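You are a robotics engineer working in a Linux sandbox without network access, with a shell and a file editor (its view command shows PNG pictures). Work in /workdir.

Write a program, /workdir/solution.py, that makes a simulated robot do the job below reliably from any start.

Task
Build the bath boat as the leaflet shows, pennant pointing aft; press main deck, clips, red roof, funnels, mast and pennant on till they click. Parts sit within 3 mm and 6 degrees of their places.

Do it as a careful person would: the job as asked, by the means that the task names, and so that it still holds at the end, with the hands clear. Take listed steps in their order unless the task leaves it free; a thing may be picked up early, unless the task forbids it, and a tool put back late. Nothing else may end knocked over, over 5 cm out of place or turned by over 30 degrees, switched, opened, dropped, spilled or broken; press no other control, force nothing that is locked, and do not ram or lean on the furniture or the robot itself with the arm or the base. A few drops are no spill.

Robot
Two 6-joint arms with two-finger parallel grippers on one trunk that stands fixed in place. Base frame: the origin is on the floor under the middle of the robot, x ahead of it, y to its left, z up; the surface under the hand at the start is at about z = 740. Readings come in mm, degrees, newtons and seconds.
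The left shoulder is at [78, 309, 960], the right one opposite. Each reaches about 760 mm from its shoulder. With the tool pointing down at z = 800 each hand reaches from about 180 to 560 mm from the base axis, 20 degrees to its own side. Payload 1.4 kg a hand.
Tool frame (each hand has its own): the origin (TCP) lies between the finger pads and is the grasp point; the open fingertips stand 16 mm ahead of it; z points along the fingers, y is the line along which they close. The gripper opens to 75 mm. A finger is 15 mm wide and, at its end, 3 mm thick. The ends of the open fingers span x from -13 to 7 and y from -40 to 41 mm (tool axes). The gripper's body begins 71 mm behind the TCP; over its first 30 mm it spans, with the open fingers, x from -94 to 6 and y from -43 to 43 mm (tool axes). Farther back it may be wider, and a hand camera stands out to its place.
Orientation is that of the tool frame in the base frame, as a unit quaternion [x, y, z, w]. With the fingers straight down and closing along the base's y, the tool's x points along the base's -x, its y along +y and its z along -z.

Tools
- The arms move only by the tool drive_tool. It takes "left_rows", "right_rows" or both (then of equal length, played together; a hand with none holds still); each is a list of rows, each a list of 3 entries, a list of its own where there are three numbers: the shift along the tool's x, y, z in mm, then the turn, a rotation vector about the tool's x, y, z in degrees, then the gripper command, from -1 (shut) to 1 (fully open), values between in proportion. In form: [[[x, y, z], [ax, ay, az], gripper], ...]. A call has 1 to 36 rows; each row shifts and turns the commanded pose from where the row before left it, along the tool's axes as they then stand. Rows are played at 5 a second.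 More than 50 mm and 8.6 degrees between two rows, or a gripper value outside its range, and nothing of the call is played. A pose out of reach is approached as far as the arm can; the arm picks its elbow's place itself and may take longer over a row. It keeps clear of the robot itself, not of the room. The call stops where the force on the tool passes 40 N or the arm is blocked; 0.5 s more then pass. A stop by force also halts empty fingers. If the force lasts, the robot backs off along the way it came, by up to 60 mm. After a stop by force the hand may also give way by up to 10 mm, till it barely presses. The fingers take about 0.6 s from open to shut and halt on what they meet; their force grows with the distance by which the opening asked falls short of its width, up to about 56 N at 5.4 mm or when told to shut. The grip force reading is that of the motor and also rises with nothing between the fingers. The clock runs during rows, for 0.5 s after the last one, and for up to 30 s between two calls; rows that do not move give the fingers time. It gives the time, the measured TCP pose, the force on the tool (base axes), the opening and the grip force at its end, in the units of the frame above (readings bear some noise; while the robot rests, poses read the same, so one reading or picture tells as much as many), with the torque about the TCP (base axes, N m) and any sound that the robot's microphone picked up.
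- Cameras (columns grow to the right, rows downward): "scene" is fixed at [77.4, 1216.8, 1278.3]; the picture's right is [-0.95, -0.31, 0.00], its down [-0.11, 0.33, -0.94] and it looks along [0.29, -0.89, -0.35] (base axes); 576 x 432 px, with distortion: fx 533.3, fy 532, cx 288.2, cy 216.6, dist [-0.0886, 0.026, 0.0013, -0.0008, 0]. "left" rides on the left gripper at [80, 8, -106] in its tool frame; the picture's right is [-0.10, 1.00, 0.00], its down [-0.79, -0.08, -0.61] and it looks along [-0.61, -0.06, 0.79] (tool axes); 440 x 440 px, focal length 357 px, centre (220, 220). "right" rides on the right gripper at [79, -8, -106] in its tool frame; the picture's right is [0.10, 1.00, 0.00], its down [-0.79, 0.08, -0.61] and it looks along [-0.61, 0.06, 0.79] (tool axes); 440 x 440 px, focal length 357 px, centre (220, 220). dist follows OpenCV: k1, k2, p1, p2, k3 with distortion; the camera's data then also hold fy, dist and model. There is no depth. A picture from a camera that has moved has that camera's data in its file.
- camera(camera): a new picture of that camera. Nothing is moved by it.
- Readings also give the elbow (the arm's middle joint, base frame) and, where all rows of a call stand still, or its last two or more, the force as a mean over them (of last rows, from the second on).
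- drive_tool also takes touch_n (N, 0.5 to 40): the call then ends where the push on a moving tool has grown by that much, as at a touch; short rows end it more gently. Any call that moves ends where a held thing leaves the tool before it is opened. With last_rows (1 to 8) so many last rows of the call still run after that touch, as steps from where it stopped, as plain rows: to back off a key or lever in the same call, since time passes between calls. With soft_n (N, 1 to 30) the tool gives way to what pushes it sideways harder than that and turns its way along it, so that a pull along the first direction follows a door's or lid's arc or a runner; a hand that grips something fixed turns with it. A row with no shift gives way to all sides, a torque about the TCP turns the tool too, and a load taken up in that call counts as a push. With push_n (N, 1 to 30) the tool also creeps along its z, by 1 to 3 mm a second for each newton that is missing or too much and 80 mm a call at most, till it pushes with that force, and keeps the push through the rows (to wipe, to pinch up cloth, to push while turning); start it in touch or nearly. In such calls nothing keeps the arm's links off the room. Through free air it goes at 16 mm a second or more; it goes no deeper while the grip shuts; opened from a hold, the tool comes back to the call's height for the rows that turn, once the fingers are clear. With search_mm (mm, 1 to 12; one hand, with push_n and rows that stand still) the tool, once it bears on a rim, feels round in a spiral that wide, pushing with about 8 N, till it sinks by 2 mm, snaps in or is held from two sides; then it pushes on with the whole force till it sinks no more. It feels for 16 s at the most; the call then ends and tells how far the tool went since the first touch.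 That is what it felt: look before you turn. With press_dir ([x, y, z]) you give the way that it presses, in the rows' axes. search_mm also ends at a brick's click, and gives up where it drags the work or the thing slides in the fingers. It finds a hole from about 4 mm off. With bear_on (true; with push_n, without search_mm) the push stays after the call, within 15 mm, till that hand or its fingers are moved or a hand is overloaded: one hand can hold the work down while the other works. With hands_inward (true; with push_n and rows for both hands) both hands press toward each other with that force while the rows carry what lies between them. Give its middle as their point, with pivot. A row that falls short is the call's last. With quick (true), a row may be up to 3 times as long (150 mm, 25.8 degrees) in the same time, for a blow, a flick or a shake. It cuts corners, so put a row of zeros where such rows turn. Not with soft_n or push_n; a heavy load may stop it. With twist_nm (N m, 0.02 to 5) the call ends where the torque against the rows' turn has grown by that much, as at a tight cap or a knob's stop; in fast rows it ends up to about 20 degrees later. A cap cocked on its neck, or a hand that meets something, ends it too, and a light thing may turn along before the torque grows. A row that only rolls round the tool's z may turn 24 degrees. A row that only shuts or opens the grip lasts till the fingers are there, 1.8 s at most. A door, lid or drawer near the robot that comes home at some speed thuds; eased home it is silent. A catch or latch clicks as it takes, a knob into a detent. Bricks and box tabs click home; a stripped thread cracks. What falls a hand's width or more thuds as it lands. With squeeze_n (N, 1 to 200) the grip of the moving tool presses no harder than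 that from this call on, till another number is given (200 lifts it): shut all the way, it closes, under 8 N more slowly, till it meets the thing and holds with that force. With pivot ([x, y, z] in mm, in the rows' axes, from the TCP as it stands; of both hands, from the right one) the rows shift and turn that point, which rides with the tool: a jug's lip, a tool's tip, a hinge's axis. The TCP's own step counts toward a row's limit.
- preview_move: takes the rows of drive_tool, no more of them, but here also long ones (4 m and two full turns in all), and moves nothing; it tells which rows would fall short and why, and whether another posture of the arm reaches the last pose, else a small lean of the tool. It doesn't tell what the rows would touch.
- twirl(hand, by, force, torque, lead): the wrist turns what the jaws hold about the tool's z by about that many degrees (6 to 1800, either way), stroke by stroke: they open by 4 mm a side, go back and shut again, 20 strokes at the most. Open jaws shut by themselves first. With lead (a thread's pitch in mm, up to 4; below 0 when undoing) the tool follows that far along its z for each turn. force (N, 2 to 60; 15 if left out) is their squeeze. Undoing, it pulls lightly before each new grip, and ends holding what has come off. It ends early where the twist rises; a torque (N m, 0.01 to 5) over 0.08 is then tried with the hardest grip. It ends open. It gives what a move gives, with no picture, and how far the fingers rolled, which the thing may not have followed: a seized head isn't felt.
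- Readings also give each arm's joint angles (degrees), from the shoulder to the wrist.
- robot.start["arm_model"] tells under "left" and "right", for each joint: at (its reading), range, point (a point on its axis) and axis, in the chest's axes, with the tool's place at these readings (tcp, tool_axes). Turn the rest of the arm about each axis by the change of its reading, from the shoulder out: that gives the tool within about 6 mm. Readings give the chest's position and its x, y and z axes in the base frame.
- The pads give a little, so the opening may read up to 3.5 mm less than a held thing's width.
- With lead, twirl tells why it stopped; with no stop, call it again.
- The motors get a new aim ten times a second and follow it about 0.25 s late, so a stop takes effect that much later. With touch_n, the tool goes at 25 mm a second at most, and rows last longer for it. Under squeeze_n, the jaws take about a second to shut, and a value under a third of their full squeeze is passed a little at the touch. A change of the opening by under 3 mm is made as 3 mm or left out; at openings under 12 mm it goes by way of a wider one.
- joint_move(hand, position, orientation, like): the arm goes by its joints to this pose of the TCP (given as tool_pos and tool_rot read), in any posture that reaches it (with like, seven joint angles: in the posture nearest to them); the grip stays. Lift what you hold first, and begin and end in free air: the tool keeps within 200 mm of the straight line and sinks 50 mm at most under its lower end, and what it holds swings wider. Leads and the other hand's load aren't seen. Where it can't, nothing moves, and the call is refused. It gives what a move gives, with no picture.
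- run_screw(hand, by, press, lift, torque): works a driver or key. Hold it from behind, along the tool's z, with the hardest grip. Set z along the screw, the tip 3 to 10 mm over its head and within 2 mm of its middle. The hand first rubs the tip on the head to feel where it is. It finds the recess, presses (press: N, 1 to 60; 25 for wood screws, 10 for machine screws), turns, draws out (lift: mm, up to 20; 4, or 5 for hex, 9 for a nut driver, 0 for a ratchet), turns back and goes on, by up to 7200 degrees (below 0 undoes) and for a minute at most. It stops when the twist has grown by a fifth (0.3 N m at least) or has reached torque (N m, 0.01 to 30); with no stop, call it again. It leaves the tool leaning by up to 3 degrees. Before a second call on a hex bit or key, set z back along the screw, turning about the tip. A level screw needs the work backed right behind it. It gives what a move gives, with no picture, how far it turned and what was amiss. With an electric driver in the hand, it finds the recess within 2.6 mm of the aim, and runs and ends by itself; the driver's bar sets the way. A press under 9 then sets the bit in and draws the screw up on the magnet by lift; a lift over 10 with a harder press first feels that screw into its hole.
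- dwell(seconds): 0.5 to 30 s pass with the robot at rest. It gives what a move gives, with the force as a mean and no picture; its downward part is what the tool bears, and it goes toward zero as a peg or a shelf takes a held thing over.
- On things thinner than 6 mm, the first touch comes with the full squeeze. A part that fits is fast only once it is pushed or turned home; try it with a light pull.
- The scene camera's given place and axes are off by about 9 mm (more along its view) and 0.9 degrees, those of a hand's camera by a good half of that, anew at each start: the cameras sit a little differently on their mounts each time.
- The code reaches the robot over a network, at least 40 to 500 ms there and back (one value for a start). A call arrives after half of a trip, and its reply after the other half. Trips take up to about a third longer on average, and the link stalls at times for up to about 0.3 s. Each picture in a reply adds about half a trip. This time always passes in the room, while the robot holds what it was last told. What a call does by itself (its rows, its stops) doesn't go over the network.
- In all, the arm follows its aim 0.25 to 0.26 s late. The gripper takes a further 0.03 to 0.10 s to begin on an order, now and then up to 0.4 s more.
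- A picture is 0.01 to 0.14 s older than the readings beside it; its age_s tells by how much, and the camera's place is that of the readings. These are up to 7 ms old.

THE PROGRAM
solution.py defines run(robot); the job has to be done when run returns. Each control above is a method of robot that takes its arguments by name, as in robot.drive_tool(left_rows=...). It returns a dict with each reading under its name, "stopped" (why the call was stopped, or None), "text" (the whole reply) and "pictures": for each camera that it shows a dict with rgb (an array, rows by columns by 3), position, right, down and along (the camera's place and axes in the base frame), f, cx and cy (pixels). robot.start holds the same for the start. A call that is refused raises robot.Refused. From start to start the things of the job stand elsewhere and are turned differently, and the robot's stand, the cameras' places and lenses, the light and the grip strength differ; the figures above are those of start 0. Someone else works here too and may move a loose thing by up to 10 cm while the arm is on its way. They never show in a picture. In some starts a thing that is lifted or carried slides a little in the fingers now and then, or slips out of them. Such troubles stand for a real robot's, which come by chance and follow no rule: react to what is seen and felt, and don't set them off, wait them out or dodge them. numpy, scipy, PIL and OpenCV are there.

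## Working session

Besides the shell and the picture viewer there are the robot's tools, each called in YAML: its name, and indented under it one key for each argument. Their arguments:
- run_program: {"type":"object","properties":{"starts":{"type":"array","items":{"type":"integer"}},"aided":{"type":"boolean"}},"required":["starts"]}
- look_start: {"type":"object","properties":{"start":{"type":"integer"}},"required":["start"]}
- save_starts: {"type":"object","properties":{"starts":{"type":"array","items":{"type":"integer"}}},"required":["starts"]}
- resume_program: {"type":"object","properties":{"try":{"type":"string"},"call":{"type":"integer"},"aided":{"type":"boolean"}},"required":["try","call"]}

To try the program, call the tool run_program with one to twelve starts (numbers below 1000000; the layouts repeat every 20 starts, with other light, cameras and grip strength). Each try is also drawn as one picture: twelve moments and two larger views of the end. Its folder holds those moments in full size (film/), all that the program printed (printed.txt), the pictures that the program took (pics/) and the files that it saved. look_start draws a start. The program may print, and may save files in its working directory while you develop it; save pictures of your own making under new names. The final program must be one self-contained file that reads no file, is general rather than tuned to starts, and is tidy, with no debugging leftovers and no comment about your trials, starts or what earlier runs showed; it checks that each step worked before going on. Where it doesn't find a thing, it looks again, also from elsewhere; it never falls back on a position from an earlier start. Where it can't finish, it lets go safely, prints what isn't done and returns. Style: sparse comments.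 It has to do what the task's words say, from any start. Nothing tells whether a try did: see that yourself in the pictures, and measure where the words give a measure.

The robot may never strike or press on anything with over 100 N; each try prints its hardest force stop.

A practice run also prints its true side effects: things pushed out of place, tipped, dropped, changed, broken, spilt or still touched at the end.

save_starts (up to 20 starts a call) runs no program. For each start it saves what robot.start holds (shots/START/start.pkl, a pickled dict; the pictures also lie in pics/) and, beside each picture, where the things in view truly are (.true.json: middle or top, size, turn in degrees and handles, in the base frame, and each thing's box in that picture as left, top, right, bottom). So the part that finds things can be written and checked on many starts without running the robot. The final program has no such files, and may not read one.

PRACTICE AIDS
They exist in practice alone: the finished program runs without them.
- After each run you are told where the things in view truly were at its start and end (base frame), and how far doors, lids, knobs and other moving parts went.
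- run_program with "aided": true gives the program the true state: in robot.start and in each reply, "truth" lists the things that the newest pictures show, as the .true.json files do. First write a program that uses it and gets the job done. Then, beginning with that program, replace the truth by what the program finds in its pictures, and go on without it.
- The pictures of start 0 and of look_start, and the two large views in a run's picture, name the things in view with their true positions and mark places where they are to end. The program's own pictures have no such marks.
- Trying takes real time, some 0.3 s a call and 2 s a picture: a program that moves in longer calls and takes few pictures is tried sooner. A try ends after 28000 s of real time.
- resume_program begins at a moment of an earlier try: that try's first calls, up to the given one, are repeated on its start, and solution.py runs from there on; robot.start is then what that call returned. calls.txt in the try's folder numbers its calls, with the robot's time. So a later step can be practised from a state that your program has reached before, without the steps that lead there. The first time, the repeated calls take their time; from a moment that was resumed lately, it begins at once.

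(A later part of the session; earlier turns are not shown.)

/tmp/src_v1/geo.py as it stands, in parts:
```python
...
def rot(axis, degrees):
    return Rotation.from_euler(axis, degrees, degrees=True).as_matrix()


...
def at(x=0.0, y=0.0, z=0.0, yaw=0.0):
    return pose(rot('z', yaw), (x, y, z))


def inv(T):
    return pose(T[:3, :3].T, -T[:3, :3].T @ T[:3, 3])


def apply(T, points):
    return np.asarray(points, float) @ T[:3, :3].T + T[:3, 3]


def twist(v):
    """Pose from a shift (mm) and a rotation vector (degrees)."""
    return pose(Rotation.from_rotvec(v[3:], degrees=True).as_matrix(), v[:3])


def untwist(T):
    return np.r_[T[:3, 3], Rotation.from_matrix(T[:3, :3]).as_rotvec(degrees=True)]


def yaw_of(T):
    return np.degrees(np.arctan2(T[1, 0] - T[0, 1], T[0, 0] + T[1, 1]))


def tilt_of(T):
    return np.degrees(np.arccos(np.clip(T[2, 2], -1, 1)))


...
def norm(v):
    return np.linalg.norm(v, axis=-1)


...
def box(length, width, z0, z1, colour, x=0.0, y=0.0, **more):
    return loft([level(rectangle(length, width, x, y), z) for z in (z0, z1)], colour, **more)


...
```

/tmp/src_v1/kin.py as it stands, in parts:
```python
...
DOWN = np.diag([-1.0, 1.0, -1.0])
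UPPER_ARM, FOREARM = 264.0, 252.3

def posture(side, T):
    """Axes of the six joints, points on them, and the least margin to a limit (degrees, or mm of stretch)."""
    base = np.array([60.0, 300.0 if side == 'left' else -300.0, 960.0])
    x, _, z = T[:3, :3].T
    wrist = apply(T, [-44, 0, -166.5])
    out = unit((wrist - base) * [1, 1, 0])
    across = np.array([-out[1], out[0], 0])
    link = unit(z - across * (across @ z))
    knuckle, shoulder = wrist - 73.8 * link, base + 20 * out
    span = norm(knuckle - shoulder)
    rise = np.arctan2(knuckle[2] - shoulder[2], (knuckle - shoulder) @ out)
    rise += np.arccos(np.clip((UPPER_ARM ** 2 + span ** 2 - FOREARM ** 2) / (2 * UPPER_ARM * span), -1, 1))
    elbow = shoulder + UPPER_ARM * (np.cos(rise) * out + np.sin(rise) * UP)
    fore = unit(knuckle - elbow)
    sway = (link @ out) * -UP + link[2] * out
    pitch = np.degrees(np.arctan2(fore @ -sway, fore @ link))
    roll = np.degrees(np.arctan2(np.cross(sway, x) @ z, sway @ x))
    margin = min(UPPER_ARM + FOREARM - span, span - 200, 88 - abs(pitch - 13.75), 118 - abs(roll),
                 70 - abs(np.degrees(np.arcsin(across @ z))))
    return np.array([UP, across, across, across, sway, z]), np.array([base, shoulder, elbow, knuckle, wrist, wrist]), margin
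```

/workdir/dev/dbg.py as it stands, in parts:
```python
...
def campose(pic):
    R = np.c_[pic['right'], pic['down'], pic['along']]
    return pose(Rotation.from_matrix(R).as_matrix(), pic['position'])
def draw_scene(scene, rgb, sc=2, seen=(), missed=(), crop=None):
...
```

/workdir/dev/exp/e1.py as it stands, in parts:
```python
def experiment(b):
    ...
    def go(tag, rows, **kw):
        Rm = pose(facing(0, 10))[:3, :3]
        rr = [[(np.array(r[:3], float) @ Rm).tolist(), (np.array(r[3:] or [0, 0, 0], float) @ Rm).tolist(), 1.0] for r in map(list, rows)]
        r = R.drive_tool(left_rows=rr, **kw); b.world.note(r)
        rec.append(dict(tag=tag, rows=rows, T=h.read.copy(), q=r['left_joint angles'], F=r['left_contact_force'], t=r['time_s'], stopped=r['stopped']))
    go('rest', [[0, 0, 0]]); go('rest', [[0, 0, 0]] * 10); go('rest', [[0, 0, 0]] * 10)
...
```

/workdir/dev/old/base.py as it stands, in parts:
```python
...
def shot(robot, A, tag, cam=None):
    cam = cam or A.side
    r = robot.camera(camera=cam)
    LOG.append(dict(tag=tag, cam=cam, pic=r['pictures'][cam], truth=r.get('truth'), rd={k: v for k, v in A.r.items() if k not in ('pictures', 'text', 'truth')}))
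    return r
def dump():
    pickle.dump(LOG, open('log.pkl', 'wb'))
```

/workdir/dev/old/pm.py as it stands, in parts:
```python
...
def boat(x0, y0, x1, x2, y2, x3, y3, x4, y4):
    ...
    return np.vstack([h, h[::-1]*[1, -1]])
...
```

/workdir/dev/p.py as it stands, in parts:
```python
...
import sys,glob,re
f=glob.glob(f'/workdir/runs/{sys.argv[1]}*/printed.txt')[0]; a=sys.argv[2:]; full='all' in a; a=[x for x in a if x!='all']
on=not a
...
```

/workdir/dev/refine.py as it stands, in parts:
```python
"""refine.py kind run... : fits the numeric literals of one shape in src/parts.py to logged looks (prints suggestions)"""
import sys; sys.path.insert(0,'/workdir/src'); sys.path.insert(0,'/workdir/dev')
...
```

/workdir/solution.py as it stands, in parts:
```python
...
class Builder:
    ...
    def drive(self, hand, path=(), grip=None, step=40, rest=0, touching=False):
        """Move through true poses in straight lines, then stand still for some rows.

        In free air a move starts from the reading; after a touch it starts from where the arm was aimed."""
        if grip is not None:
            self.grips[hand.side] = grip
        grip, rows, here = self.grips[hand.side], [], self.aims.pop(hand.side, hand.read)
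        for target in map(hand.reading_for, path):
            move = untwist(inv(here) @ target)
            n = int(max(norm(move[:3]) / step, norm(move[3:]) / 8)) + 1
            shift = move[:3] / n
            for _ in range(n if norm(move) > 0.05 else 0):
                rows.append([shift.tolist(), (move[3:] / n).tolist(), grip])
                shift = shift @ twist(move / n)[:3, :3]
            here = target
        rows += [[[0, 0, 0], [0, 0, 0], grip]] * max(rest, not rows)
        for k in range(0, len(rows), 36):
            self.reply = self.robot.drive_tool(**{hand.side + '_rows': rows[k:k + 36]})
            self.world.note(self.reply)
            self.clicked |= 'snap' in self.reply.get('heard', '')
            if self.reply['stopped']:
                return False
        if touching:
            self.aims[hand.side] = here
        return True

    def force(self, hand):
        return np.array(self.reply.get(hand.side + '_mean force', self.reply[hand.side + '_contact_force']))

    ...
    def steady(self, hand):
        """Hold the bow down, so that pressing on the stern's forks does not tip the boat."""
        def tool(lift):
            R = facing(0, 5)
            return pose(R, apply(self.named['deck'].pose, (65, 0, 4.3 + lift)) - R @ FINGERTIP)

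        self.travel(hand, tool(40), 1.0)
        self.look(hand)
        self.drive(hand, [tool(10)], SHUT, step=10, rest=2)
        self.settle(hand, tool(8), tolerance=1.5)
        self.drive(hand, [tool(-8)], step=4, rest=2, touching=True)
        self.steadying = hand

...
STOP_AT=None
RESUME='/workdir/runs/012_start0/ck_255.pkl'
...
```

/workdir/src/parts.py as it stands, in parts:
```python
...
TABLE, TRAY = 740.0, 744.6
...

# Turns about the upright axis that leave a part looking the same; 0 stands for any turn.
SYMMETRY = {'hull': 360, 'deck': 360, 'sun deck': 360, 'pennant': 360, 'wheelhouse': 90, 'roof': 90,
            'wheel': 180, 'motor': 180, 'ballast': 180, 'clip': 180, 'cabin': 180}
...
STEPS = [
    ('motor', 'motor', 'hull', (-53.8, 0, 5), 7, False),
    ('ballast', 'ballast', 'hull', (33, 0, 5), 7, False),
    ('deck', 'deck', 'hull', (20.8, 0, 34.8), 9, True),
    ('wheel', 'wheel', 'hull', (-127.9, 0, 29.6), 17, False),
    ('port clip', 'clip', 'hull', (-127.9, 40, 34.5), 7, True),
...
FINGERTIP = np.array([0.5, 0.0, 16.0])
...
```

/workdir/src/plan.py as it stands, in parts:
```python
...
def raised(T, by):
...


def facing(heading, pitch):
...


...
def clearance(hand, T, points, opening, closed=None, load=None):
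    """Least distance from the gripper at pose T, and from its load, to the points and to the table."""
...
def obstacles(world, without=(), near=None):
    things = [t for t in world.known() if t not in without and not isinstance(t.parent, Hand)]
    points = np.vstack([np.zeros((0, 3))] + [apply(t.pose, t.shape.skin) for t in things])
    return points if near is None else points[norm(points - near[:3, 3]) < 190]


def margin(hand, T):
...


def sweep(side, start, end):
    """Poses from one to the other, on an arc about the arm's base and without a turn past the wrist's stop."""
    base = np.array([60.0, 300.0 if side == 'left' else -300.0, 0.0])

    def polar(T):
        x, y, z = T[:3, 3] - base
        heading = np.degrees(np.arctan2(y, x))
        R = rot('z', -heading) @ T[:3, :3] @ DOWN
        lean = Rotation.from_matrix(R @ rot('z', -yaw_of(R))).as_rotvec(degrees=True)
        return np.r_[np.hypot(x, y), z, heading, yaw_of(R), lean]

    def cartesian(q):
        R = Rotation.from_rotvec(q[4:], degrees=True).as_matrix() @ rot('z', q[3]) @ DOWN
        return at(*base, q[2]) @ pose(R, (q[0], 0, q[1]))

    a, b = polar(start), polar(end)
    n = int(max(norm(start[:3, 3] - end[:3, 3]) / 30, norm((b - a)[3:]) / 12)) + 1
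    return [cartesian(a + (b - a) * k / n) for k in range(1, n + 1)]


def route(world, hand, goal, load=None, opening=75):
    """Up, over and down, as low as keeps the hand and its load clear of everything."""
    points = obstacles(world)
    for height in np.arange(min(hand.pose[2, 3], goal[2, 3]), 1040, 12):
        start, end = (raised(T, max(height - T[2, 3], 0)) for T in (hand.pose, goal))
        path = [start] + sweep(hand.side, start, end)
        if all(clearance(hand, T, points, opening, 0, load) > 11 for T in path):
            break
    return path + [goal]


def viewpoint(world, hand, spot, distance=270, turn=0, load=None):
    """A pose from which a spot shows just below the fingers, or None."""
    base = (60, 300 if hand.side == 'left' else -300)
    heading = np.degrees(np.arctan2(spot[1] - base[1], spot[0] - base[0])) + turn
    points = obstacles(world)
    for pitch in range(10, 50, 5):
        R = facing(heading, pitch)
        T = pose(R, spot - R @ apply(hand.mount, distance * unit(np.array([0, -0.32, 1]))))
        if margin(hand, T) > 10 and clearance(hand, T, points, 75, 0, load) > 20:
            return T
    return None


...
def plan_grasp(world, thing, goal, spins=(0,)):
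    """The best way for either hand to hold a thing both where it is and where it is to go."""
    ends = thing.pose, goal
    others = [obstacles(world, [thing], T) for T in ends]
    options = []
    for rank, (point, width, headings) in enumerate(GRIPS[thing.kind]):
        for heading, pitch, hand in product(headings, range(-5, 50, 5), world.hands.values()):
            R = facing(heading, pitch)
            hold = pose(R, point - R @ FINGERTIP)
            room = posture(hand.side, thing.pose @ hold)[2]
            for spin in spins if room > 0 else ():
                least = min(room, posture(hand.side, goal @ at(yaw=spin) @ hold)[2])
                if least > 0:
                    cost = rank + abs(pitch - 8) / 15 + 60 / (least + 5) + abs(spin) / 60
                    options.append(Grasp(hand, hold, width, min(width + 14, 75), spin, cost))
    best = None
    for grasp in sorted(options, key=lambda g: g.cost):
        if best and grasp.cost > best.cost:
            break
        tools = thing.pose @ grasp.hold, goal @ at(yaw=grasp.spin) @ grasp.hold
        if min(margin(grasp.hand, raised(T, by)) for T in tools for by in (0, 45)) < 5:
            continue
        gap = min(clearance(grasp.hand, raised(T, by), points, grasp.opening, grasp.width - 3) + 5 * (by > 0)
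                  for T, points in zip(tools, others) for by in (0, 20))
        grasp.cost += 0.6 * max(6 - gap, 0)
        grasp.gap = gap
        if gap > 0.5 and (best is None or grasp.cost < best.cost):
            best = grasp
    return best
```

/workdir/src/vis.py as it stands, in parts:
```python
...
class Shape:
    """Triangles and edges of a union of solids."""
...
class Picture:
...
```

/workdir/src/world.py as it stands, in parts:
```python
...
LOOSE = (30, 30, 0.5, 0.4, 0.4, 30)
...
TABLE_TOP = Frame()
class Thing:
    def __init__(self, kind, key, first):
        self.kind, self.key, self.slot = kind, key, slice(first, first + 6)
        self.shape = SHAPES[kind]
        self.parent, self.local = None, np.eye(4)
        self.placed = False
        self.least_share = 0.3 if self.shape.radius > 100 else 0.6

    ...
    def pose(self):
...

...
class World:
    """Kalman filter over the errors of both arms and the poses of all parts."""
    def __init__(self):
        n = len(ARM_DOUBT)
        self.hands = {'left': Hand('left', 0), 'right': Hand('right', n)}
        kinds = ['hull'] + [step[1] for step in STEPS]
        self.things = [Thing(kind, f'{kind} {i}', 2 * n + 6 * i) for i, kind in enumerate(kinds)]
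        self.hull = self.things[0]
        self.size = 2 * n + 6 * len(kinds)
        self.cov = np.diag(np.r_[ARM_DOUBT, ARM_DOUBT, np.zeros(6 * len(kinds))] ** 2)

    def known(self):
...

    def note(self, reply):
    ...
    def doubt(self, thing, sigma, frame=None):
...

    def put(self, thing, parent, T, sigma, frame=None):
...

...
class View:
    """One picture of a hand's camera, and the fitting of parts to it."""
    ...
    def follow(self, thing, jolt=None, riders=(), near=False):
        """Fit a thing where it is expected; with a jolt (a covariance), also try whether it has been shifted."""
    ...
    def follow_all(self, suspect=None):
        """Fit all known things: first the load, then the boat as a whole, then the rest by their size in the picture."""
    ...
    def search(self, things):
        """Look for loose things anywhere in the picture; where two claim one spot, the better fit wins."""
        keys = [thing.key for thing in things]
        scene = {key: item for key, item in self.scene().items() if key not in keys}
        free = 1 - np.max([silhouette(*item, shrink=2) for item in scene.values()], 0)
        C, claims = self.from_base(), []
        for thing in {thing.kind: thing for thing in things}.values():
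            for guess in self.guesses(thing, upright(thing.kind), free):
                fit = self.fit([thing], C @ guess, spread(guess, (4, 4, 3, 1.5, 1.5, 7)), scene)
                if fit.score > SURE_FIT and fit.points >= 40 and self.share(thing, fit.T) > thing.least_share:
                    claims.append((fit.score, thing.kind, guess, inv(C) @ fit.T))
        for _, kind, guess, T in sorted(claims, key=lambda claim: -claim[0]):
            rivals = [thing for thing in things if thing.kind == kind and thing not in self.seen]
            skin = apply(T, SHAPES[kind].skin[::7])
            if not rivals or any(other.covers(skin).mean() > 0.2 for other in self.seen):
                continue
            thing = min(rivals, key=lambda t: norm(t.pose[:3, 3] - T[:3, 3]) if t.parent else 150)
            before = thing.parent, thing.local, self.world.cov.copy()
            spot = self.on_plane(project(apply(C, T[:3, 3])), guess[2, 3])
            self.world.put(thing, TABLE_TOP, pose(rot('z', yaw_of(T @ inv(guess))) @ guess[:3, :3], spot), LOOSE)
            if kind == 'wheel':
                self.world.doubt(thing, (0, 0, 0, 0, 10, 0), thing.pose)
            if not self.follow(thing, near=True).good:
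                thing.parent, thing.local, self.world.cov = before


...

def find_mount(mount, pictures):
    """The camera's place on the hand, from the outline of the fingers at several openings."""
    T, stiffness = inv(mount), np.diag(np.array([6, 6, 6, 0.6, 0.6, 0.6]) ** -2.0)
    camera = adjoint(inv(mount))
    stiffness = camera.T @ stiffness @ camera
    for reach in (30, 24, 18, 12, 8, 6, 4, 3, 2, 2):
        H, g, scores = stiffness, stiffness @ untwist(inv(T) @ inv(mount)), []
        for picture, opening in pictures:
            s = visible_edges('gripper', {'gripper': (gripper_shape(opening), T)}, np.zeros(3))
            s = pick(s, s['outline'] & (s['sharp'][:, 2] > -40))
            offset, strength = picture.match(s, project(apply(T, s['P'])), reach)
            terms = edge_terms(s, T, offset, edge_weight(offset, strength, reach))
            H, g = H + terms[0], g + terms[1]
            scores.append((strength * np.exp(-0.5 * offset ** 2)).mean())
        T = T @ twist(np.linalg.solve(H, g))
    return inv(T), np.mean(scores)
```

```bash
cd /workdir; python3 - <<'E'
def sub(f,a,b):
    s=open(f).read(); assert s.count(a)>=1,(f,a); open(f,'w').write(s.replace(a,b))
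L='src/plan.py'; W='src/world.py'
s=open(L).read()
a=s.index("def route("); b=s.index("def viewpoint(")
s=s[:a]+'''def within_reach(hand, T):
    """The pose, leaned about the fingertips as far as the arm needs."""
    tip, best = apply(T, FINGERTIP), (-np.inf, T)
    heading = rot('z', bearing(hand.side, tip))
    for lean in (0, 4, -4, 8, -8, 14, -14, 20, 28, 36, 45):
        R = heading @ rot('y', -lean) @ heading.T
        leaned = pose(R, tip - R @ tip) @ T
        best = max(best, (margin(hand, leaned), leaned), key=lambda option: option[0])
        if best[0] > 4:
            break
    return best[1]


def route(world, hand, goal, load=None, opening=75):
    """Up, over and down, as low as keeps the hand and its load clear of everything."""
    points = obstacles(world)
    for height in np.arange(min(hand.pose[2, 3], goal[2, 3]), 1000, 12):
        start, end = (raised(T, max(height - T[2, 3], 0)) for T in (hand.pose, goal))
        path = [start] + sweep(hand.side, start, end)
        if all(clearance(hand, T, points, opening, 0, load) > 12 for T in path):
            path = [within_reach(hand, T) for T in path]
            if all(clearance(hand, T, points, opening, 0, load) > 10 for T in path):
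                break
    return [path[0], *path, path[-1], goal] if path[-1][2, 3] > goal[2, 3] + 3 else [path[0], *path[:-1], goal]


'''+s[b:]
s=s.replace('''def sweep(side''','''def bearing(side, point):
    x, y = np.subtract(point[:2], BASES[side][:2])
    return np.degrees(np.arctan2(y, x))


def sweep(side''')
s=s.replace("    base = np.array([60.0, 300.0 if side == 'left' else -300.0, 0.0])\n","    base = BASES[side]\n")
s=s.replace("""        heading = np.degrees(np.arctan2(y, x))
        R = rot('z', -heading)""","""        heading = bearing(side, T[:3, 3])
        R = rot('z', -heading)""")
s=s.replace("""    base = (60, 300 if hand.side == 'left' else -300)
    heading = np.degrees(np.arctan2(spot[1] - base[1], spot[0] - base[0])) + turn
""","""    heading = bearing(hand.side, spot) + turn
""")
s=s.replace("np.vstack([np.zeros((0, 3))] + [apply","np.vstack([world.stands] + [apply")
s=s.replace("cost = rank + abs(pitch - 8) / 15 + 60 / (least + 5)","cost = rank + abs(pitch - 8) / 15 + 75 / (least + 4)")
open(L,'w').write(s)
sub('src/kin.py',"UPPER_ARM, FOREARM","BASES = {'left': np.array([60.0, 300.0, 960.0]), 'right': np.array([60.0, -300.0, 960.0])}\nUPPER_ARM, FOREARM") if 0 else None
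s=open('src/kin.py').read()
s=s.replace("UPPER_ARM, FOREARM = 264.0","BASES = {'left': np.array([60.0, 300.0, 960.0]), 'right': np.array([60.0, -300.0, 960.0])}\nUPPER_ARM, FOREARM = 264.0").replace("np.array([60.0, 300.0 if side == 'left' else -300.0, 960.0])","BASES[side]")
open('src/kin.py','w').write(s)
sub(W,"        self.hull = self.things[0]\n","        self.hull, self.stands = self.things[0], np.zeros((0, 3))\n")
sub('src/parts.py',"# Turns about the upright","CRADLE = Shape(*[box(24, 12, -30, 12, 'tray', 0, y) for y in (40, -40)])\n\n# Turns about the upright")
E
cat > src/job.py <<'E'
from plan import *

SHUT = -1.0
BERTH = at(325, 15, TABLE, -90)
SURVEY = {'right': [(450, -330), (600, -330), (600, -190), (450, -190)],
          'left': [(450, 430), (600, 420), (600, 290), (450, 290), (520, 80)]}
FARTHER = {'right': [(380, -80), (560, -60), (680, -250), (520, -450), (330, -420), (300, -230)],
           'left': [(620, 120), (680, 350), (540, 540), (340, 500), (310, 300), (380, 120)]}


class Mishap(Exception):
    pass


def grip_for(opening):
    return float(np.clip(opening / 37.5 - 1, -1, 1))


class Builder:
    def __init__(self, robot):
        self.robot, self.world = robot, World()
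        self.world.note(robot.start)
        self.reply = robot.start
        self.grips = {side: 1.0 for side in self.world.hands}
        self.named = {'hull': self.world.hull}
        self.aims, self.clicked, self.steadying, self.grasp = {}, False, None, None

    def load(self, hand):
        return next((thing for thing in self.world.things if thing.parent is hand), None)

    def other(self, hand):
        return next(other for other in self.world.hands.values() if other is not hand)

    def drive(self, hand, path=(), grip=None, step=40, rest=0, touching=False):
        """Move through true poses in straight lines, then stand still for some rows.

        In free air a move starts from the reading; after a touch it starts from where the arm was aimed."""
        if grip is not None:
            self.grips[hand.side] = grip
        grip, rows, here = self.grips[hand.side], [], self.aims.pop(hand.side, hand.read)
        for target in map(hand.reading_for, path):
            move = untwist(inv(here) @ target)
            n = int(max(norm(move[:3]) / step, norm(move[3:]) / 8)) + 1
            shift = move[:3] / n
            for _ in range(n):
                rows.append([shift.tolist(), (move[3:] / n).tolist(), grip])
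                shift = shift @ twist(move / n)[:3, :3]
            here = target
        rows += [[[0, 0, 0], [0, 0, 0], grip]] * max(rest, not rows)
        for k in range(0, len(rows), 36):
            before = hand.pose
            self.reply = self.robot.drive_tool(**{hand.side + '_rows': rows[k:k + 36]})
            self.world.note(self.reply)
            self.clicked |= 'snap' in self.reply.get('heard', '')
            self.check_hold(hand, before)
            if self.reply['stopped']:
                return False
        if touching:
            self.aims[hand.side] = here
        return True

    def check_hold(self, hand, before):
        load = self.load(hand)
        if load and (hand.opening < self.grasp.width - 6 or 'left' in (self.reply['stopped'] or '')):
            spot = load.pose[:3, 3]
            self.world.put(load, TABLE_TOP, at(*spot[:2], TRAY, yaw_of(load.pose)), LOOSE)
            load.lost = True
            raise Mishap(f'the {load.kind} slipped out of the fingers')

    def force(self, hand):
        return np.array(self.reply.get(hand.side + '_mean force', self.reply[hand.side + '_contact_force']))

    def settle(self, hand, target, point=FINGERTIP, tolerance=0.6, tries=5):
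        for _ in range(tries):
            miss = apply(target, point) - apply(hand.pose, point)
            if norm(untwist(inv(hand.pose) @ target)[3:]) > 1.0:
                self.drive(hand, [target])
            elif norm(miss * [1, 1, 0.4]) > tolerance:
                self.drive(hand, [pose(p=0.7 * miss) @ hand.pose])
            else:
                break

    def travel(self, hand, goal, grip=None):
        for _ in range(3):
            load = self.load(hand)
            self.drive(hand, route(self.world, hand, goal, load, hand.opening if load else 75), grip, 35 if load else 45)
            if norm(untwist(inv(hand.pose) @ goal) * [1, 1, 1, 2, 2, 2]) < 15:
                return
            self.drive(hand, rest=4)
        raise Mishap(f'the {hand.side} arm does not get to its goal')

    def picture(self, hand):
        return self.robot.camera(camera=hand.side)['pictures'][hand.side]

    def look(self, hand, suspect=None):
        view = View(self.world, hand, self.picture(hand)['rgb'])
        view.follow_all(suspect)
        for thing in self.world.things:
            if thing in view.seen:
                thing.lost = False
            elif thing in view.missed and thing.parent is TABLE_TOP:
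                thing.lost = True
        view.search([thing for thing in self.world.things if thing.lost])
        return view

    def calibrate(self, hand):
        self.drive(hand, sweep(hand.side, hand.pose, pose(facing(0, -10), (300, BASES[hand.side][1], 900))))
        shots = []
        for grip in (-1.0, 0.0, 1.0):
            self.drive(hand, grip=grip, rest=1)
            shots.append((self.picture(hand), hand.opening))
        given = shots[-1][0]
        axes = Rotation.from_matrix(np.c_[given['right'], given['down'], given['along']]).as_matrix()
        hand.mount, score = find_mount(inv(hand.read) @ pose(axes, given['position']),
                                       [(Picture(shot['rgb']), opening) for shot, opening in shots])
        return score

    def park(self, hand):
        if self.steadying is hand:
            self.steadying = None
            self.drive(hand, [raised(hand.pose, 35)], step=12)
        goal = pose(facing(0, 5), (300, 1.25 * BASES[hand.side][1], 930))
        if norm(hand.pose[:3, 3] - goal[:3, 3]) > 20:
            self.travel(hand, goal, None if self.load(hand) else 1.0)

    def peer(self, hand, spot, distance=270, turn=0):
        T = viewpoint(self.world, hand, np.array([*spot[:2], TRAY]), distance, turn, self.load(hand))
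        if T is not None:
            self.park(self.other(hand))
            self.travel(hand, T, None if self.load(hand) else 1.0)
            self.look(hand)

    def find(self, thing):
        """Look for a thing round the place where it was last, then over the whole table."""
        x, y = thing.pose[:2, 3] if thing.parent else (500, 0)
        near = [(x + dx, y + dy) for dx, dy in ((0, 0), (0, 80), (0, -80), (80, 0), (-80, 0))]
        rest = [spot for spots in (SURVEY, FARTHER) for side in spots for spot in spots[side]]
        for spot in near + sorted(rest, key=lambda spot: np.hypot(spot[0] - x, spot[1] - y)):
            if not thing.lost:
                return
            self.peer(self.world.hands['left' if spot[1] > 40 else 'right'], spot)
        if thing.lost:
            raise Mishap(f'the {thing.kind} is not to be seen')

    def take(self, thing, grasp):
        hand, planned = grasp.hand, thing.pose
        self.travel(hand, raised(thing.pose @ grasp.hold, 45), 1.0)
        if thing not in self.look(hand, thing).seen:
            thing.lost = True
        if thing.lost or norm(apply(thing.pose, thing.shape.centre) - apply(planned, thing.shape.centre)) > 12:
            raise Mishap(f'the {thing.kind} is not where it was')
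        self.drive(hand, [raised(thing.pose @ grasp.hold, 25)], grip_for(grasp.opening), rest=1)
        self.drive(hand, [thing.pose @ grasp.hold], step=12)
        self.look(hand, thing)
        if norm((thing.pose @ grasp.hold - hand.pose)[:3, 3]) < 9:
            self.settle(hand, thing.pose @ grasp.hold, tolerance=1.0)
            self.drive(hand, grip=SHUT, rest=4)
        if not -4.5 < hand.opening - grasp.width < 2:
            self.drive(hand, grip=grip_for(grasp.opening), rest=3)
            self.drive(hand, [raised(hand.pose, 45)], step=15)
            raise Mishap(f'the fingers missed the {thing.kind}')
        local = inv(hand.pose) @ thing.pose
        point = apply(grasp.hold, FINGERTIP)
        across = local[:3, :3] @ grasp.hold[:3, 1]
        tip = apply(local, point)
        R = Rotation.align_vectors([[0, 1, 0]], [across])[0].as_matrix() @ local[:3, :3]
        self.world.put(thing, hand, hand.pose @ pose(R, tip * [1, 0, 1] - R @ point),
                       (0.5, 0.3, 0.5, 0.8, 1.0, 0.8), hand.pose @ at(*FINGERTIP))
        self.grasp, thing.placed, thing.lost = grasp, False, False

    def release(self, hand, thing, parent, T, sigma):
        self.world.put(thing, parent, T, sigma)
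        self.drive(hand, grip=grip_for(self.grasp.opening), rest=3, touching=True)
        self.drive(hand, [raised(hand.pose, 45)], step=15)

    def berth(self):
        hull = self.world.hull
        self.find(hull)
        grasp = plan_grasp(self.world, hull, BERTH)
        if grasp is None:
            raise Mishap('the hull is out of reach')
        hand = grasp.hand
        self.park(self.other(hand))
        self.take(hull, grasp)
        midway = at(BERTH[0, 3] + 15, hull.pose[1, 3], TABLE, yaw_of(hull.pose))
        self.drive(hand, [raised(T @ inv(hull.local), 1.5) for T in (hull.pose, midway, BERTH)], step=20)
        self.release(hand, hull, TABLE_TOP, at(*hull.pose[:2, 3], TABLE, yaw_of(hull.pose)), (5, 5, 0.3, 0.2, 0.2, 3))
        self.look(hand)
        if hull.lost or norm((hull.pose - BERTH)[:3, 3]) > 25:
            raise Mishap('the hull is not at its berth')

    def steady(self, hand):
        """Hold the bow down, so that pressing on the stern's forks does not tip the boat."""
        def tool(lift):
            R = facing(0, 5)
            return pose(R, apply(self.named['deck'].pose, (65, 0, 4.3 + lift)) - R @ FINGERTIP)

        self.travel(hand, tool(40), 1.0)
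        self.look(hand)
        self.drive(hand, [tool(10)], SHUT, step=10, rest=2)
        self.settle(hand, tool(8), tolerance=1.5)
        self.drive(hand, [tool(-8)], step=4, rest=2, touching=True)
        self.steadying = hand

    def fetch(self, thing, step):
        name, kind, base, place, depth, clicks = step
        self.find(thing)
        spins = (0,) if kind in SYMMETRY or 'sailor' in kind else (0, 30, -30, 60, -60)
        if kind == 'wheel':
            ups = [thing.local @ pose(rot('y', a)) for a in range(0, 360, 60)]
            thing.local = max(ups, key=lambda T: T[2, 2])
        grasp = plan_grasp(self.world, thing, self.named[base].pose @ at(*place), spins)
        if grasp is None:
            raise Mishap(f'there is no way to grip the {name}')
        hand = grasp.hand
        if self.steadying is hand:
            self.park(hand)
        if kind != 'clip':
            self.park(self.other(hand))
        elif not self.steadying:
            self.steady(self.other(hand))
        self.take(thing, grasp)
        self.drive(hand, [raised(hand.pose, 30)], step=12)
        self.look(hand)

    def insert(self, thing, step):
        name, kind, base, place, depth, clicks = step
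        world, support, hand = self.world, self.named[base], thing.parent

        def goal():
            return support.pose @ at(*place, self.grasp.spin)

        def tool(lift):
            return raised(goal(), lift) @ inv(thing.local)

        def height():
            return thing.pose[2, 3] - goal()[2, 3]

        self.travel(hand, tool(depth + 18))
        if world.hull not in self.look(hand).seen:
            raise Mishap('the boat is not where it was')
        self.drive(hand, [tool(depth + 4)], step=10)
        self.look(hand)
        self.clicked = False
        for k in range(10):
            shift = pose(p=0.5 * np.sqrt(max(k - 1, 0)) * rot('z', 137.5 * k)[0])
            self.settle(hand, shift @ tool(depth + 2.2), thing.local[:3, 3], 0.5, 5)
            start = raised(hand.pose, -height())
            self.drive(hand, [raised(start, max(depth - 6, -3))], step=3, rest=1, touching=True)
            if height() < depth - 2:
                self.drive(hand, [raised(start, -3)], step=4, rest=2, touching=True)
                break
            self.drive(hand, [shift @ tool(depth + 3)], step=5)
            self.look(hand)
        self.look(hand)
        for deeper in range(6, 28, 3) if clicks else ():
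            if self.clicked or self.force(hand)[2] > 33:
                break
            self.drive(hand, [raised(start, -deeper)], step=3, rest=2, touching=True)
        self.drive(hand, [raised(start, -0.5)], step=5, rest=1, touching=True)
        self.release(hand, thing, support, goal(), (0.7, 0.7, 1, 0.7, 0.7, 1))
        thing.placed, self.named[name] = True, thing
        world.doubt(world.hull, (1.5, 1.5, 0, 0, 0, 1))
        self.drive(hand, grip=1.0)
        self.look(hand, thing)

    def fit_part(self, step):
        spare = [thing for thing in self.world.things if thing.kind == step[1] and not thing.placed]
        thing = min(spare, key=lambda thing: thing.lost)
        if not isinstance(thing.parent, Hand):
            self.fetch(thing, step)
        self.insert(thing, step)

    def persist(self, action, *arguments):
        for _ in range(4):
            try:
                return action(*arguments)
            except Mishap as mishap:
                print(mishap)

    def build(self):
        world = self.world
        for hand in world.hands.values():
            self.calibrate(hand)
        for side, spots in SURVEY.items():
            for spot in spots:
                self.peer(world.hands[side], spot)
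        world.stands = np.vstack([world.stands] + [apply(at(*t.pose[:3, 3], yaw_of(t.pose)), CRADLE.skin)
                                                   for t in world.known() if t.kind == 'wheel'])
        self.persist(self.berth)
        self.assemble()

    def assemble(self):
        for step in STEPS:
            if step[0] not in self.named and step[2] in self.named:
                self.persist(self.fit_part, step)
        for hand in self.world.hands.values():
            self.park(hand)


def run(robot):
    Builder(robot).build()
E
python3 - <<'E'
def sub(f,a,b):
    s=open(f).read(); assert s.count(a)>=1,(f,a); open(f,'w').write(s.replace(a,b))
W='/workdir/src/world.py'
sub(W,"        self.placed = False\n","        self.placed, self.lost = False, True\n")
sub(W,'''            if not self.follow(thing, near=True).good:
                thing.parent, thing.local, self.world.cov = before''','''            if self.follow(thing, near=True).good:
                thing.lost = False
            else:
                thing.parent, thing.local, self.world.cov = before''')
sub(W,'''        keys = [thing.key for thing in things]
''','''        if not things:
            return
        keys = [thing.key for thing in things]
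''')
E
cat > dev/hook.py <<'E'

# ---- debug hooks (dev only)
import pickle, time as _time, traceback, os, sys, zlib
np.set_printoptions(precision=1, suppress=True, linewidth=200, sign=' ')
LOG = []; PUSH = []; NOTES = []
CALLS = [0]
_out = open('debug.txt', 'w')
def say(*a):
    print(*a, file=_out); _out.flush()
_print = print
def print(*a, **k):
    if 'file' in k: return _print(*a, **k)
    NOTES.append('%d %s' % (CALLS[0], ' '.join(map(str, a)))); say('!!!!!', CALLS[0], *a)
def _rel(b, hand):
    t = b.load(hand)
    st = getattr(b, 'dbg_step', None)
    if t and st and t.kind == st[1] and st[2] in b.named:
        T = inv(b.named[st[2]].pose @ at(*st[3])) @ t.pose
        if norm(T[:3, 3]) < 60:
            return 'rel %s' % np.r_[T[:3, 3], Rotation.from_matrix(T[:3, :3]).as_euler('zyx', degrees=True)[::-1]]
    return ''
TRUTH = []
class _Robot:
    def __init__(s, r): s.r = r; s.start = r.start; s.Refused = r.Refused
    def __getattr__(s, k):
        f = getattr(s.r, k)
        def g(**kw):
            CALLS[0] += 1
            r = f(**kw)
            if r.get('truth') and k == 'camera': TRUTH.append((CALLS[0], r['truth']))
            return r
        return g
_drive, _look, _pic = Builder.drive, Builder.look, Builder.picture
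def drive(self, hand, path=(), grip=None, *a, **kw):
    path = list(path); p0 = hand.pose
    try:
        return _drive(self, hand, path, grip, *a, **kw)
    finally:
        r = self.reply; s = hand.side
        if s in self.aims: PUSH.append((s, self.aims[s], hand.read, self.force(hand), r[s + '_wrist_torque'], CALLS[0]))
        say('%4d  %s d%s e%s F%s o%.1f %s %s %s %s' % (CALLS[0], s[0], (hand.pose[:3, 3] - p0[:3, 3]), (hand.pose[:3, 3] - path[-1][:3, 3]) if path else '', np.array(r[s + '_contact_force']).round().astype(int), r[s + '_opening'],
          'T' if kw.get('touching') else '', _rel(self, hand), 'stopped:' + r['stopped'][:150] if r['stopped'] else '', {k: v for k, v in r.items() if not k.startswith(('left', 'right', 'chest', 'text', 'time_s', 'stopped', 'pictures', 'truth'))} or ''))
        if r['stopped']: NOTES.append('%d stop %s' % (CALLS[0], r['stopped'][:50]))
def picture(self, hand):
    p = _pic(self, hand)
    LOG.append(dict(call=CALLS[0], side=hand.side, rgb=cv2.imencode('.png', p['rgb'])[1], before=zlib.compress(pickle.dumps(self.world), 1)))
    return p
def look(self, hand, *a, **kw):
    t0 = _time.process_time(); load = self.load(hand); l0 = load.local if load else None; w = self.world
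    lost = {t for t in w.things if t.lost}; old = {t: t.pose for t in w.known()}
    v = _look(self, hand, *a, **kw)
    LOG[-1].update(things={t.key: (t.kind, t.pose) for t in w.known()}, C=hand.pose @ hand.mount, mount=hand.mount, opening=hand.opening, seen={t.key: f.score for t, f in v.seen.items()}, missed=[t.key for t in v.missed],
                   step=getattr(self, 'dbg_step', None), read=hand.read, held=[t.key for t in w.things if t.parent is hand], warmth=np.median(hand.warmth), suspect=a[0].key if a and a[0] else None)
    slip = untwist(inv(at(*FINGERTIP)) @ load.local @ inv(l0) @ at(*FINGERTIP)) if load and load.parent is hand else None
    moved = ['%s%s' % (t.key, (t.pose - old[t])[:3, 3]) for t in v.seen if t in old and t.parent is TABLE_TOP and norm((t.pose - old[t])[:3, 3]) > 8]
    say('%4d LOOK#%d %s %s MISS%s %s %s %s %s %.1fs' % (CALLS[0], len(LOG) - 1, hand.side[0], ' '.join('%s:%d' % (t.key.split()[0][:5], f.score * 100) for t, f in v.seen.items()), [t.key for t in v.missed],
        'slip%s' % slip if slip is not None else '', _rel(self, hand), 'FOUND%s' % [t.key for t in lost if not t.lost] if any(not t.lost for t in lost) else '', 'MOVED%s' % moved if moved else '', _time.process_time() - t0))
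    if slip is not None and norm(slip) > 2.5: NOTES.append('%d slip %s %s' % (CALLS[0], load.kind, slip))
    if moved and CALLS[0] > 45: NOTES.append('%d moved %s' % (CALLS[0], moved))
    return v
Builder.drive, Builder.look, Builder.picture = drive, look, picture
_fit = Builder.fit_part
def fit_part(self, step, *a, **kw):
    if step[0] == STOP_AT: raise KeyboardInterrupt
    self.dbg_step = step
    pickle.dump({k: v for k, v in self.__dict__.items() if k != 'robot'}, open('ck_%d.pkl' % CALLS[0], 'wb'))
    say('=====', step[0], 'call', CALLS[0], 't', self.reply['time_s'])
    r = _fit(self, step, *a, **kw)
    if step[0] in self.named:
        e = untwist(inv(at(*step[3])) @ self.named[step[0]].local)
        say('   PLACED', step[0], e, 'click', self.clicked, 'hull', self.world.hull.pose[:3, 3], round(yaw_of(self.world.hull.pose), 1))
        if step[5] and not self.clicked: NOTES.append('%d NO CLICK %s' % (CALLS[0], step[0]))
        if norm(e[:3]) > 2.2: NOTES.append('%d off %s %s' % (CALLS[0], step[0], e))
    return r
Builder.fit_part = fit_part
_plan = plan_grasp
def plan_grasp(world, thing, *a, **kw):
    t0 = _time.process_time(); g = _plan(world, thing, *a, **kw)
    if g: say('   grasp', thing.key, g.hand.side, 'yaw', round(yaw_of((thing.pose @ g.hold)[:3, :3] @ DOWN)), 'pitch', round(180 - tilt_of(g.hold)), 'spin', g.spin, 'at', apply(g.hold, FINGERTIP), 'gap %.1f' % g.gap, 'thing', thing.pose[:3, 3], round(yaw_of(thing.pose), 1), 'tilt %.0f' % tilt_of(thing.pose), '%.1fs' % (_time.process_time() - t0))
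    else: say('   grasp NONE', thing.key, thing.pose[:3, 3])
    return g
def run(robot):
    b = Builder(_Robot(robot)); t0 = _time.time()
    try:
        if RESUME:
            b.__dict__.update(pickle.load(open(RESUME, 'rb'))); CALLS[0] = int(RESUME.split('_')[-1][:-4])
            b.world.note(robot.start)
            experiment(b) if 'experiment' in globals() else b.assemble()
        else:
            b.build()
    except KeyboardInterrupt:
        pass
    except Exception:
        print(traceback.format_exc()[-700:])
    pickle.dump(LOG, open('log.pkl', 'wb')); pickle.dump(PUSH, open('push.pkl', 'wb')); pickle.dump(TRUTH, open('truth.pkl', 'wb'))
    _print('\n'.join(NOTES[:25])); _print('named', len(b.named), 'calls', CALLS[0], 'looks', len(LOG), 'real', _time.strftime('%H:%M:%S', _time.gmtime(t0)), '%.0f' % (_time.time() - t0), 'cpu %.0f' % _time.process_time())
E
sed -i 's#printed.txt#debug.txt#' dev/p.py; python3 dev/mk.py
```

```text
(no output)
```

run_program:
  starts: [0,1,2,3]
  aided: true

```text
start 0: the program ran to its end; ended at 713 s after 595 calls; force stops 0; side effects: none; picture: runs/014_start0/film.png
truly, at the start (base frame, mm): boat hull middle [522.0, 53.0, 762.0], turned -91.0 degrees; ballast weight middle [423.0, 450.0, 755.0], turned -90.0 degrees; clockwork motor middle [423.0, 365.0, 757.0], turned -90.0 degrees; paddle wheel middle [450.0, 272.0, 775.0], turned -90.0 degrees; saloon cabin middle [500.0, 450.0, 760.0], turned -90.0 degrees; sun deck middle [645.0, -170.0, 757.0], turned -90.0 degrees; wheelhouse middle [645.0, -265.0, 758.0], turned -90.0 degrees; life ring middle [570.0, -340.0, 749.0], turned -90.0 degrees; funnel crown middle [495.0, -150.0, 752.0], turned -90.0 degrees; funnel crown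 middle [495.0, -210.0, 752.0], turned -90.0 degrees; blue sailor middle [423.0, -330.0, 767.0], turned -90.0 degrees; green sailor middle [423.0, -160.0, 767.0], turned -90.0 degrees; orange sailor middle [423.0, -245.0, 767.0], turned -90.0 degrees; boat deck middle [627.0, 363.0, 755.0], turned -90.0 degrees; axle clip middle [530.0, 385.0, 756.0], turned -90.0 degrees; axle clip middle [530.0, 325.0, 756.0], turned -90.0 degrees
truly, at the end (base frame, mm): boat hull middle [550.0, 83.0, 762.0], turned -86.0 degrees; paddle wheel middle [541.0, 209.0, 770.0], turned -86.0 degrees; saloon cabin middle [544.0, 92.0, 802.0], turned -86.0 degrees; sun deck middle [536.0, 91.0, 822.0], turned -86.0 degrees; wheelhouse middle [533.0, 70.0, 834.0], turned -86.0 degrees; life ring middle [570.0, -341.0, 749.0], turned -90.0 degrees; funnel crown middle [526.0, 26.0, 843.0], turned -86.0 degrees; funnel crown middle [582.0, 30.0, 842.0], turned -80.0 degrees; blue sailor middle [423.0, -332.0, 767.0], turned -90.0 degrees; green sailor middle [596.0, 139.0, 790.0], turned -69.0 degrees; boat deck middle [552.0, 62.0, 785.0], turned -86.0 degrees; axle clip middle [530.0, 385.0, 756.0], turned -90.0 degrees; axle clip middle [530.0, 325.0, 756.0], turned -90.0 degrees; wheelhouse roof middle [645.0, -341.0, 751.0], turned -90.0 degrees; funnel middle [526.0, 26.0, 813.0], turned -89.0 degrees; funnel middle [582.0, 30.0, 812.0], turned -75.0 degrees
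42 the fingers missed the hull
51 the fingers missed the hull
61 the fingers missed the hull
71 the fingers missed the hull
146 off deck [-1.8 -1.4  2.2 -1.9  1.   1.9]
174 the right arm does not get to its goal
180 the right arm does not get to its goal
186 the right arm does not get to its goal
192 the right arm does not get to its goal
198 the right arm does not get to its goal
204 the right arm does not get to its goal
210 the right arm does not get to its goal
216 the right arm does not get to its goal
280 there is no way to grip the life ring
280 there is no way to grip the life ring
280 there is no way to grip the life ring
280 there is no way to grip the life ring
292 slip wheelhouse [-1.9  0.2  0.1  1.  -4.6 -0.2]
294 slip wheelhouse [ 2.4 -0.2 -2.  -0.8  2.  -0.9]
294 the boat is not where it was
296 the boat is not where it was
350 off wheelhouse [ 2.4  0.7  1.6 -4.5 -2.1 -1.8]
350 there is no way to grip the roof
350 there is no way to grip the roof
350 there is no way to grip the roof
named 16 calls 595 looks 138 real 19:21:56 985 cpu 77

start 1: the program ran to its end; ended at 732 s after 573 calls; force stops 0; side effects: none; picture: runs/014_start1/film.png
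truly, at the start (base frame, mm): boat hull middle [532.0, 59.0, 762.0], turned -88.0 degrees; ballast weight middle [423.0, 450.0, 755.0], turned -90.0 degrees; clockwork motor middle [423.0, 365.0, 757.0], turned -90.0 degrees; paddle wheel middle [450.0, 272.0, 775.0], turned -90.0 degrees; saloon cabin middle [500.0, 450.0, 760.0], turned -90.0 degrees; sun deck middle [645.0, -170.0, 757.0], turned -90.0 degrees; wheelhouse middle [645.0, -265.0, 758.0], turned -90.0 degrees; life ring middle [570.0, -340.0, 749.0], turned -90.0 degrees; funnel crown middle [495.0, -150.0, 752.0], turned -90.0 degrees; funnel crown middle [495.0, -210.0, 752.0], turned -90.0 degrees; blue sailor middle [423.0, -330.0, 767.0], turned -90.0 degrees; green sailor middle [423.0, -160.0, 767.0], turned -90.0 degrees; orange sailor middle [423.0, -245.0, 767.0], turned -90.0 degrees; boat deck middle [627.0, 363.0, 755.0], turned -90.0 degrees; axle clip middle [530.0, 385.0, 756.0], turned -90.0 degrees; axle clip middle [530.0, 325.0, 756.0], turned -90.0 degrees
truly, at the end (base frame, mm): boat hull middle [551.0, 94.0, 762.0], turned -78.0 degrees; paddle wheel middle [525.0, 218.0, 771.0], turned -78.0 degrees; saloon cabin middle [549.0, 104.0, 794.0], turned -78.0 degrees; sun deck middle [549.0, 103.0, 816.0], turned -78.0 degrees; wheelhouse middle [644.0, -266.0, 758.0], turned -90.0 degrees; life ring middle [569.0, -341.0, 749.0], turned -90.0 degrees; funnel crown middle [534.0, 35.0, 842.0], turned -73.0 degrees; funnel crown middle [590.0, 46.0, 843.0], turned -49.0 degrees; blue sailor middle [422.0, -331.0, 767.0], turned -90.0 degrees; green sailor middle [562.0, 174.0, 801.0], turned -83.0 degrees; orange sailor middle [568.0, 8.0, 801.0], turned -86.0 degrees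; boat deck middle [555.0, 73.0, 785.0], turned -78.0 degrees; axle clip middle [530.0, 385.0, 756.0], turned -90.0 degrees; axle clip middle [530.0, 325.0, 756.0], turned -90.0 degrees; wheelhouse roof middle [644.0, -341.0, 751.0], turned -90.0 degrees; funnel middle [589.0, 46.0, 813.0], turned -73.0 degrees
46 the fingers missed the hull
55 the fingers missed the hull
63 the fingers missed the hull
73 the fingers missed the hull
181 the right arm does not get to its goal
187 the right arm does not get to its goal
193 the right arm does not get to its goal
199 the right arm does not get to its goal
205 the right arm does not get to its goal
211 the right arm does not get to its goal
217 the right arm does not get to its goal
223 the right arm does not get to its goal
268 there is no way to grip the life ring
268 there is no way to grip the life ring
268 there is no way to grip the life ring
268 there is no way to grip the life ring
268 there is no way to grip the wheelhouse
268 there is no way to grip the wheelhouse
268 there is no way to grip the wheelhouse
268 there is no way to grip the wheelhouse
320 off green sailor [ 2.9 -1.2 -0.8  0.9 -0.  -0.5]
320 there is no way to grip the blue sailor
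320 there is no way to grip the blue sailor
320 there is no way to grip the blue sailor
320 there is no way to grip the blue sailor
named 15 calls 573 looks 133 real 19:21:56 918 cpu 68

start 2: the program ran to its end; ended at 577 s after 483 calls; force stops 0; side effects: none; picture: runs/014_start2/film.png
truly, at the start (base frame, mm): boat hull middle [567.0, 56.0, 762.0], turned -96.0 degrees; ballast weight middle [423.0, 450.0, 755.0], turned -90.0 degrees; clockwork motor middle [423.0, 365.0, 757.0], turned -90.0 degrees; paddle wheel middle [450.0, 272.0, 775.0], turned -90.0 degrees; saloon cabin middle [500.0, 450.0, 760.0], turned -90.0 degrees; sun deck middle [645.0, -170.0, 757.0], turned -90.0 degrees; wheelhouse middle [645.0, -265.0, 758.0], turned -90.0 degrees; life ring middle [570.0, -340.0, 749.0], turned -90.0 degrees; funnel crown middle [495.0, -150.0, 752.0], turned -90.0 degrees; funnel crown middle [495.0, -210.0, 752.0], turned -90.0 degrees; green sailor middle [423.0, -160.0, 767.0], turned -90.0 degrees; orange sailor middle [423.0, -245.0, 767.0], turned -90.0 degrees; boat deck middle [627.0, 363.0, 755.0], turned -90.0 degrees; axle clip middle [530.0, 385.0, 756.0], turned -90.0 degrees; axle clip middle [530.0, 325.0, 756.0], turned -90.0 degrees; wheelhouse roof middle [645.0, -340.0, 751.0], turned -90.0 degrees
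truly, at the end (base frame, mm): boat hull middle [575.0, 80.0, 762.0], turned -89.0 degrees; ballast weight middle [423.0, 450.0, 755.0], turned -90.0 degrees; paddle wheel middle [572.0, 207.0, 770.0], turned -89.0 degrees; saloon cabin middle [500.0, 450.0, 760.0], turned -90.0 degrees; sun deck middle [645.0, -170.0, 757.0], turned -90.0 degrees; wheelhouse middle [645.0, -265.0, 758.0], turned -90.0 degrees; life ring middle [570.0, -340.0, 749.0], turned -90.0 degrees; funnel crown middle [604.0, 26.0, 843.0], turned -88.0 degrees; blue sailor middle [422.0, -330.0, 767.0], turned -90.0 degrees; green sailor middle [601.0, 157.0, 801.0], turned -97.0 degrees; orange sailor middle [576.0, -7.0, 801.0], turned -91.0 degrees; boat deck middle [575.0, 59.0, 785.0], turned -89.0 degrees; axle clip middle [530.0, 385.0, 756.0], turned -90.0 degrees; axle clip middle [530.0, 325.0, 756.0], turned -90.0 degrees; wheelhouse roof middle [645.0, -340.0, 751.0], turned -90.0 degrees; funnel middle [604.0, 26.0, 813.0], turned -87.0 degrees
43 the fingers missed the hull
52 the fingers missed the hull
62 the fingers missed the hull
72 the fingers missed the hull
82 moved ['clip 6[-13.7  -7.9  -0. ]']
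96 there is no way to grip the ballast
96 there is no way to grip the ballast
96 there is no way to grip the ballast
96 there is no way to grip the ballast
98 moved ['deck 3[-7.5  4.8 -0.4]']
134 moved ['clip 6[ -5.  -60.3   0.4]']
151 there is no way to grip the port clip
151 there is no way to grip the port clip
151 there is no way to grip the port clip
151 there is no way to grip the port clip
157 the right arm does not get to its goal
163 the right arm does not get to its goal
169 the right arm does not get to its goal
175 the right arm does not get to its goal
175 there is no way to grip the cabin
175 there is no way to grip the cabin
175 there is no way to grip the cabin
175 there is no way to grip the cabin
200 moved ['crown 20[ -41.1 -539.8    0. ]']
207 slip green sailor [-2.3 -0.1  0.5  0.6 -2.1 -0.3]
named 12 calls 483 looks 111 real 19:21:56 745 cpu 66

start 3: the program ran to its end; ended at 600 s after 488 calls; force stops 0; side effects: none; picture: runs/014_start3/film.png
truly, at the start (base frame, mm): boat hull middle [534.0, 57.0, 762.0], turned -90.0 degrees; ballast weight middle [423.0, 450.0, 755.0], turned -90.0 degrees; clockwork motor middle [423.0, 365.0, 757.0], turned -90.0 degrees; paddle wheel middle [450.0, 272.0, 775.0], turned -90.0 degrees; saloon cabin middle [500.0, 450.0, 760.0], turned -90.0 degrees; sun deck middle [645.0, -170.0, 757.0], turned -90.0 degrees; wheelhouse middle [645.0, -265.0, 758.0], turned -90.0 degrees; life ring middle [570.0, -340.0, 749.0], turned -90.0 degrees; funnel crown middle [495.0, -150.0, 752.0], turned -90.0 degrees; funnel crown middle [495.0, -210.0, 752.0], turned -90.0 degrees; blue sailor middle [423.0, -330.0, 767.0], turned -90.0 degrees; green sailor middle [423.0, -160.0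, 767.0], turned -90.0 degrees; orange sailor middle [423.0, -245.0, 767.0], turned -90.0 degrees; boat deck middle [627.0, 363.0, 755.0], turned -90.0 degrees; axle clip middle [530.0, 385.0, 756.0], turned -90.0 degrees; axle clip middle [530.0, 325.0, 756.0], turned -90.0 degrees
truly, at the end (base frame, mm): boat hull middle [549.0, 66.0, 762.0], turned -86.0 degrees; ballast weight middle [423.0, 450.0, 755.0], turned -90.0 degrees; paddle wheel middle [541.0, 193.0, 770.0], turned -86.0 degrees; saloon cabin middle [549.0, 76.0, 794.0], turned -86.0 degrees; sun deck middle [549.0, 76.0, 816.0], turned -86.0 degrees; wheelhouse middle [550.0, 55.0, 829.0], turned -86.0 degrees; life ring middle [570.0, -340.0, 749.0], turned -90.0 degrees; funnel crown middle [525.0, 10.0, 842.0], turned -87.0 degrees; funnel crown middle [581.0, 14.0, 843.0], turned -89.0 degrees; blue sailor middle [422.0, -331.0, 767.0], turned -90.0 degrees; green sailor middle [573.0, 144.0, 801.0], turned -88.0 degrees; orange sailor middle [555.0, -20.0, 801.0], turned -89.0 degrees; boat deck middle [550.0, 46.0, 785.0], turned -86.0 degrees; axle clip middle [530.0, 385.0, 756.0], turned -90.0 degrees; axle clip middle [530.0, 325.0, 756.0], turned -90.0 degrees; wheelhouse roof middle [645.0, -340.0, 751.0], turned -90.0 degrees
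43 the fingers missed the hull
51 the fingers missed the hull
59 the fingers missed the hull
68 the fingers missed the hull
94 there is no way to grip the ballast
94 there is no way to grip the ballast
94 there is no way to grip the ballast
94 there is no way to grip the ballast
153 the right arm does not get to its goal
159 the right arm does not get to its goal
165 the right arm does not get to its goal
171 the right arm does not get to its goal
177 the right arm does not get to its goal
183 the right arm does not get to its goal
189 the right arm does not get to its goal
195 the right arm does not get to its goal
248 there is no way to grip the life ring
248 there is no way to grip the life ring
248 there is no way to grip the life ring
248 there is no way to grip the life ring
273 there is no way to grip the roof
273 there is no way to grip the roof
273 there is no way to grip the roof
273 there is no way to grip the roof
322 there is no way to grip the blue sailor
named 15 calls 488 looks 121 real 19:21:56 739 cpu 64
```

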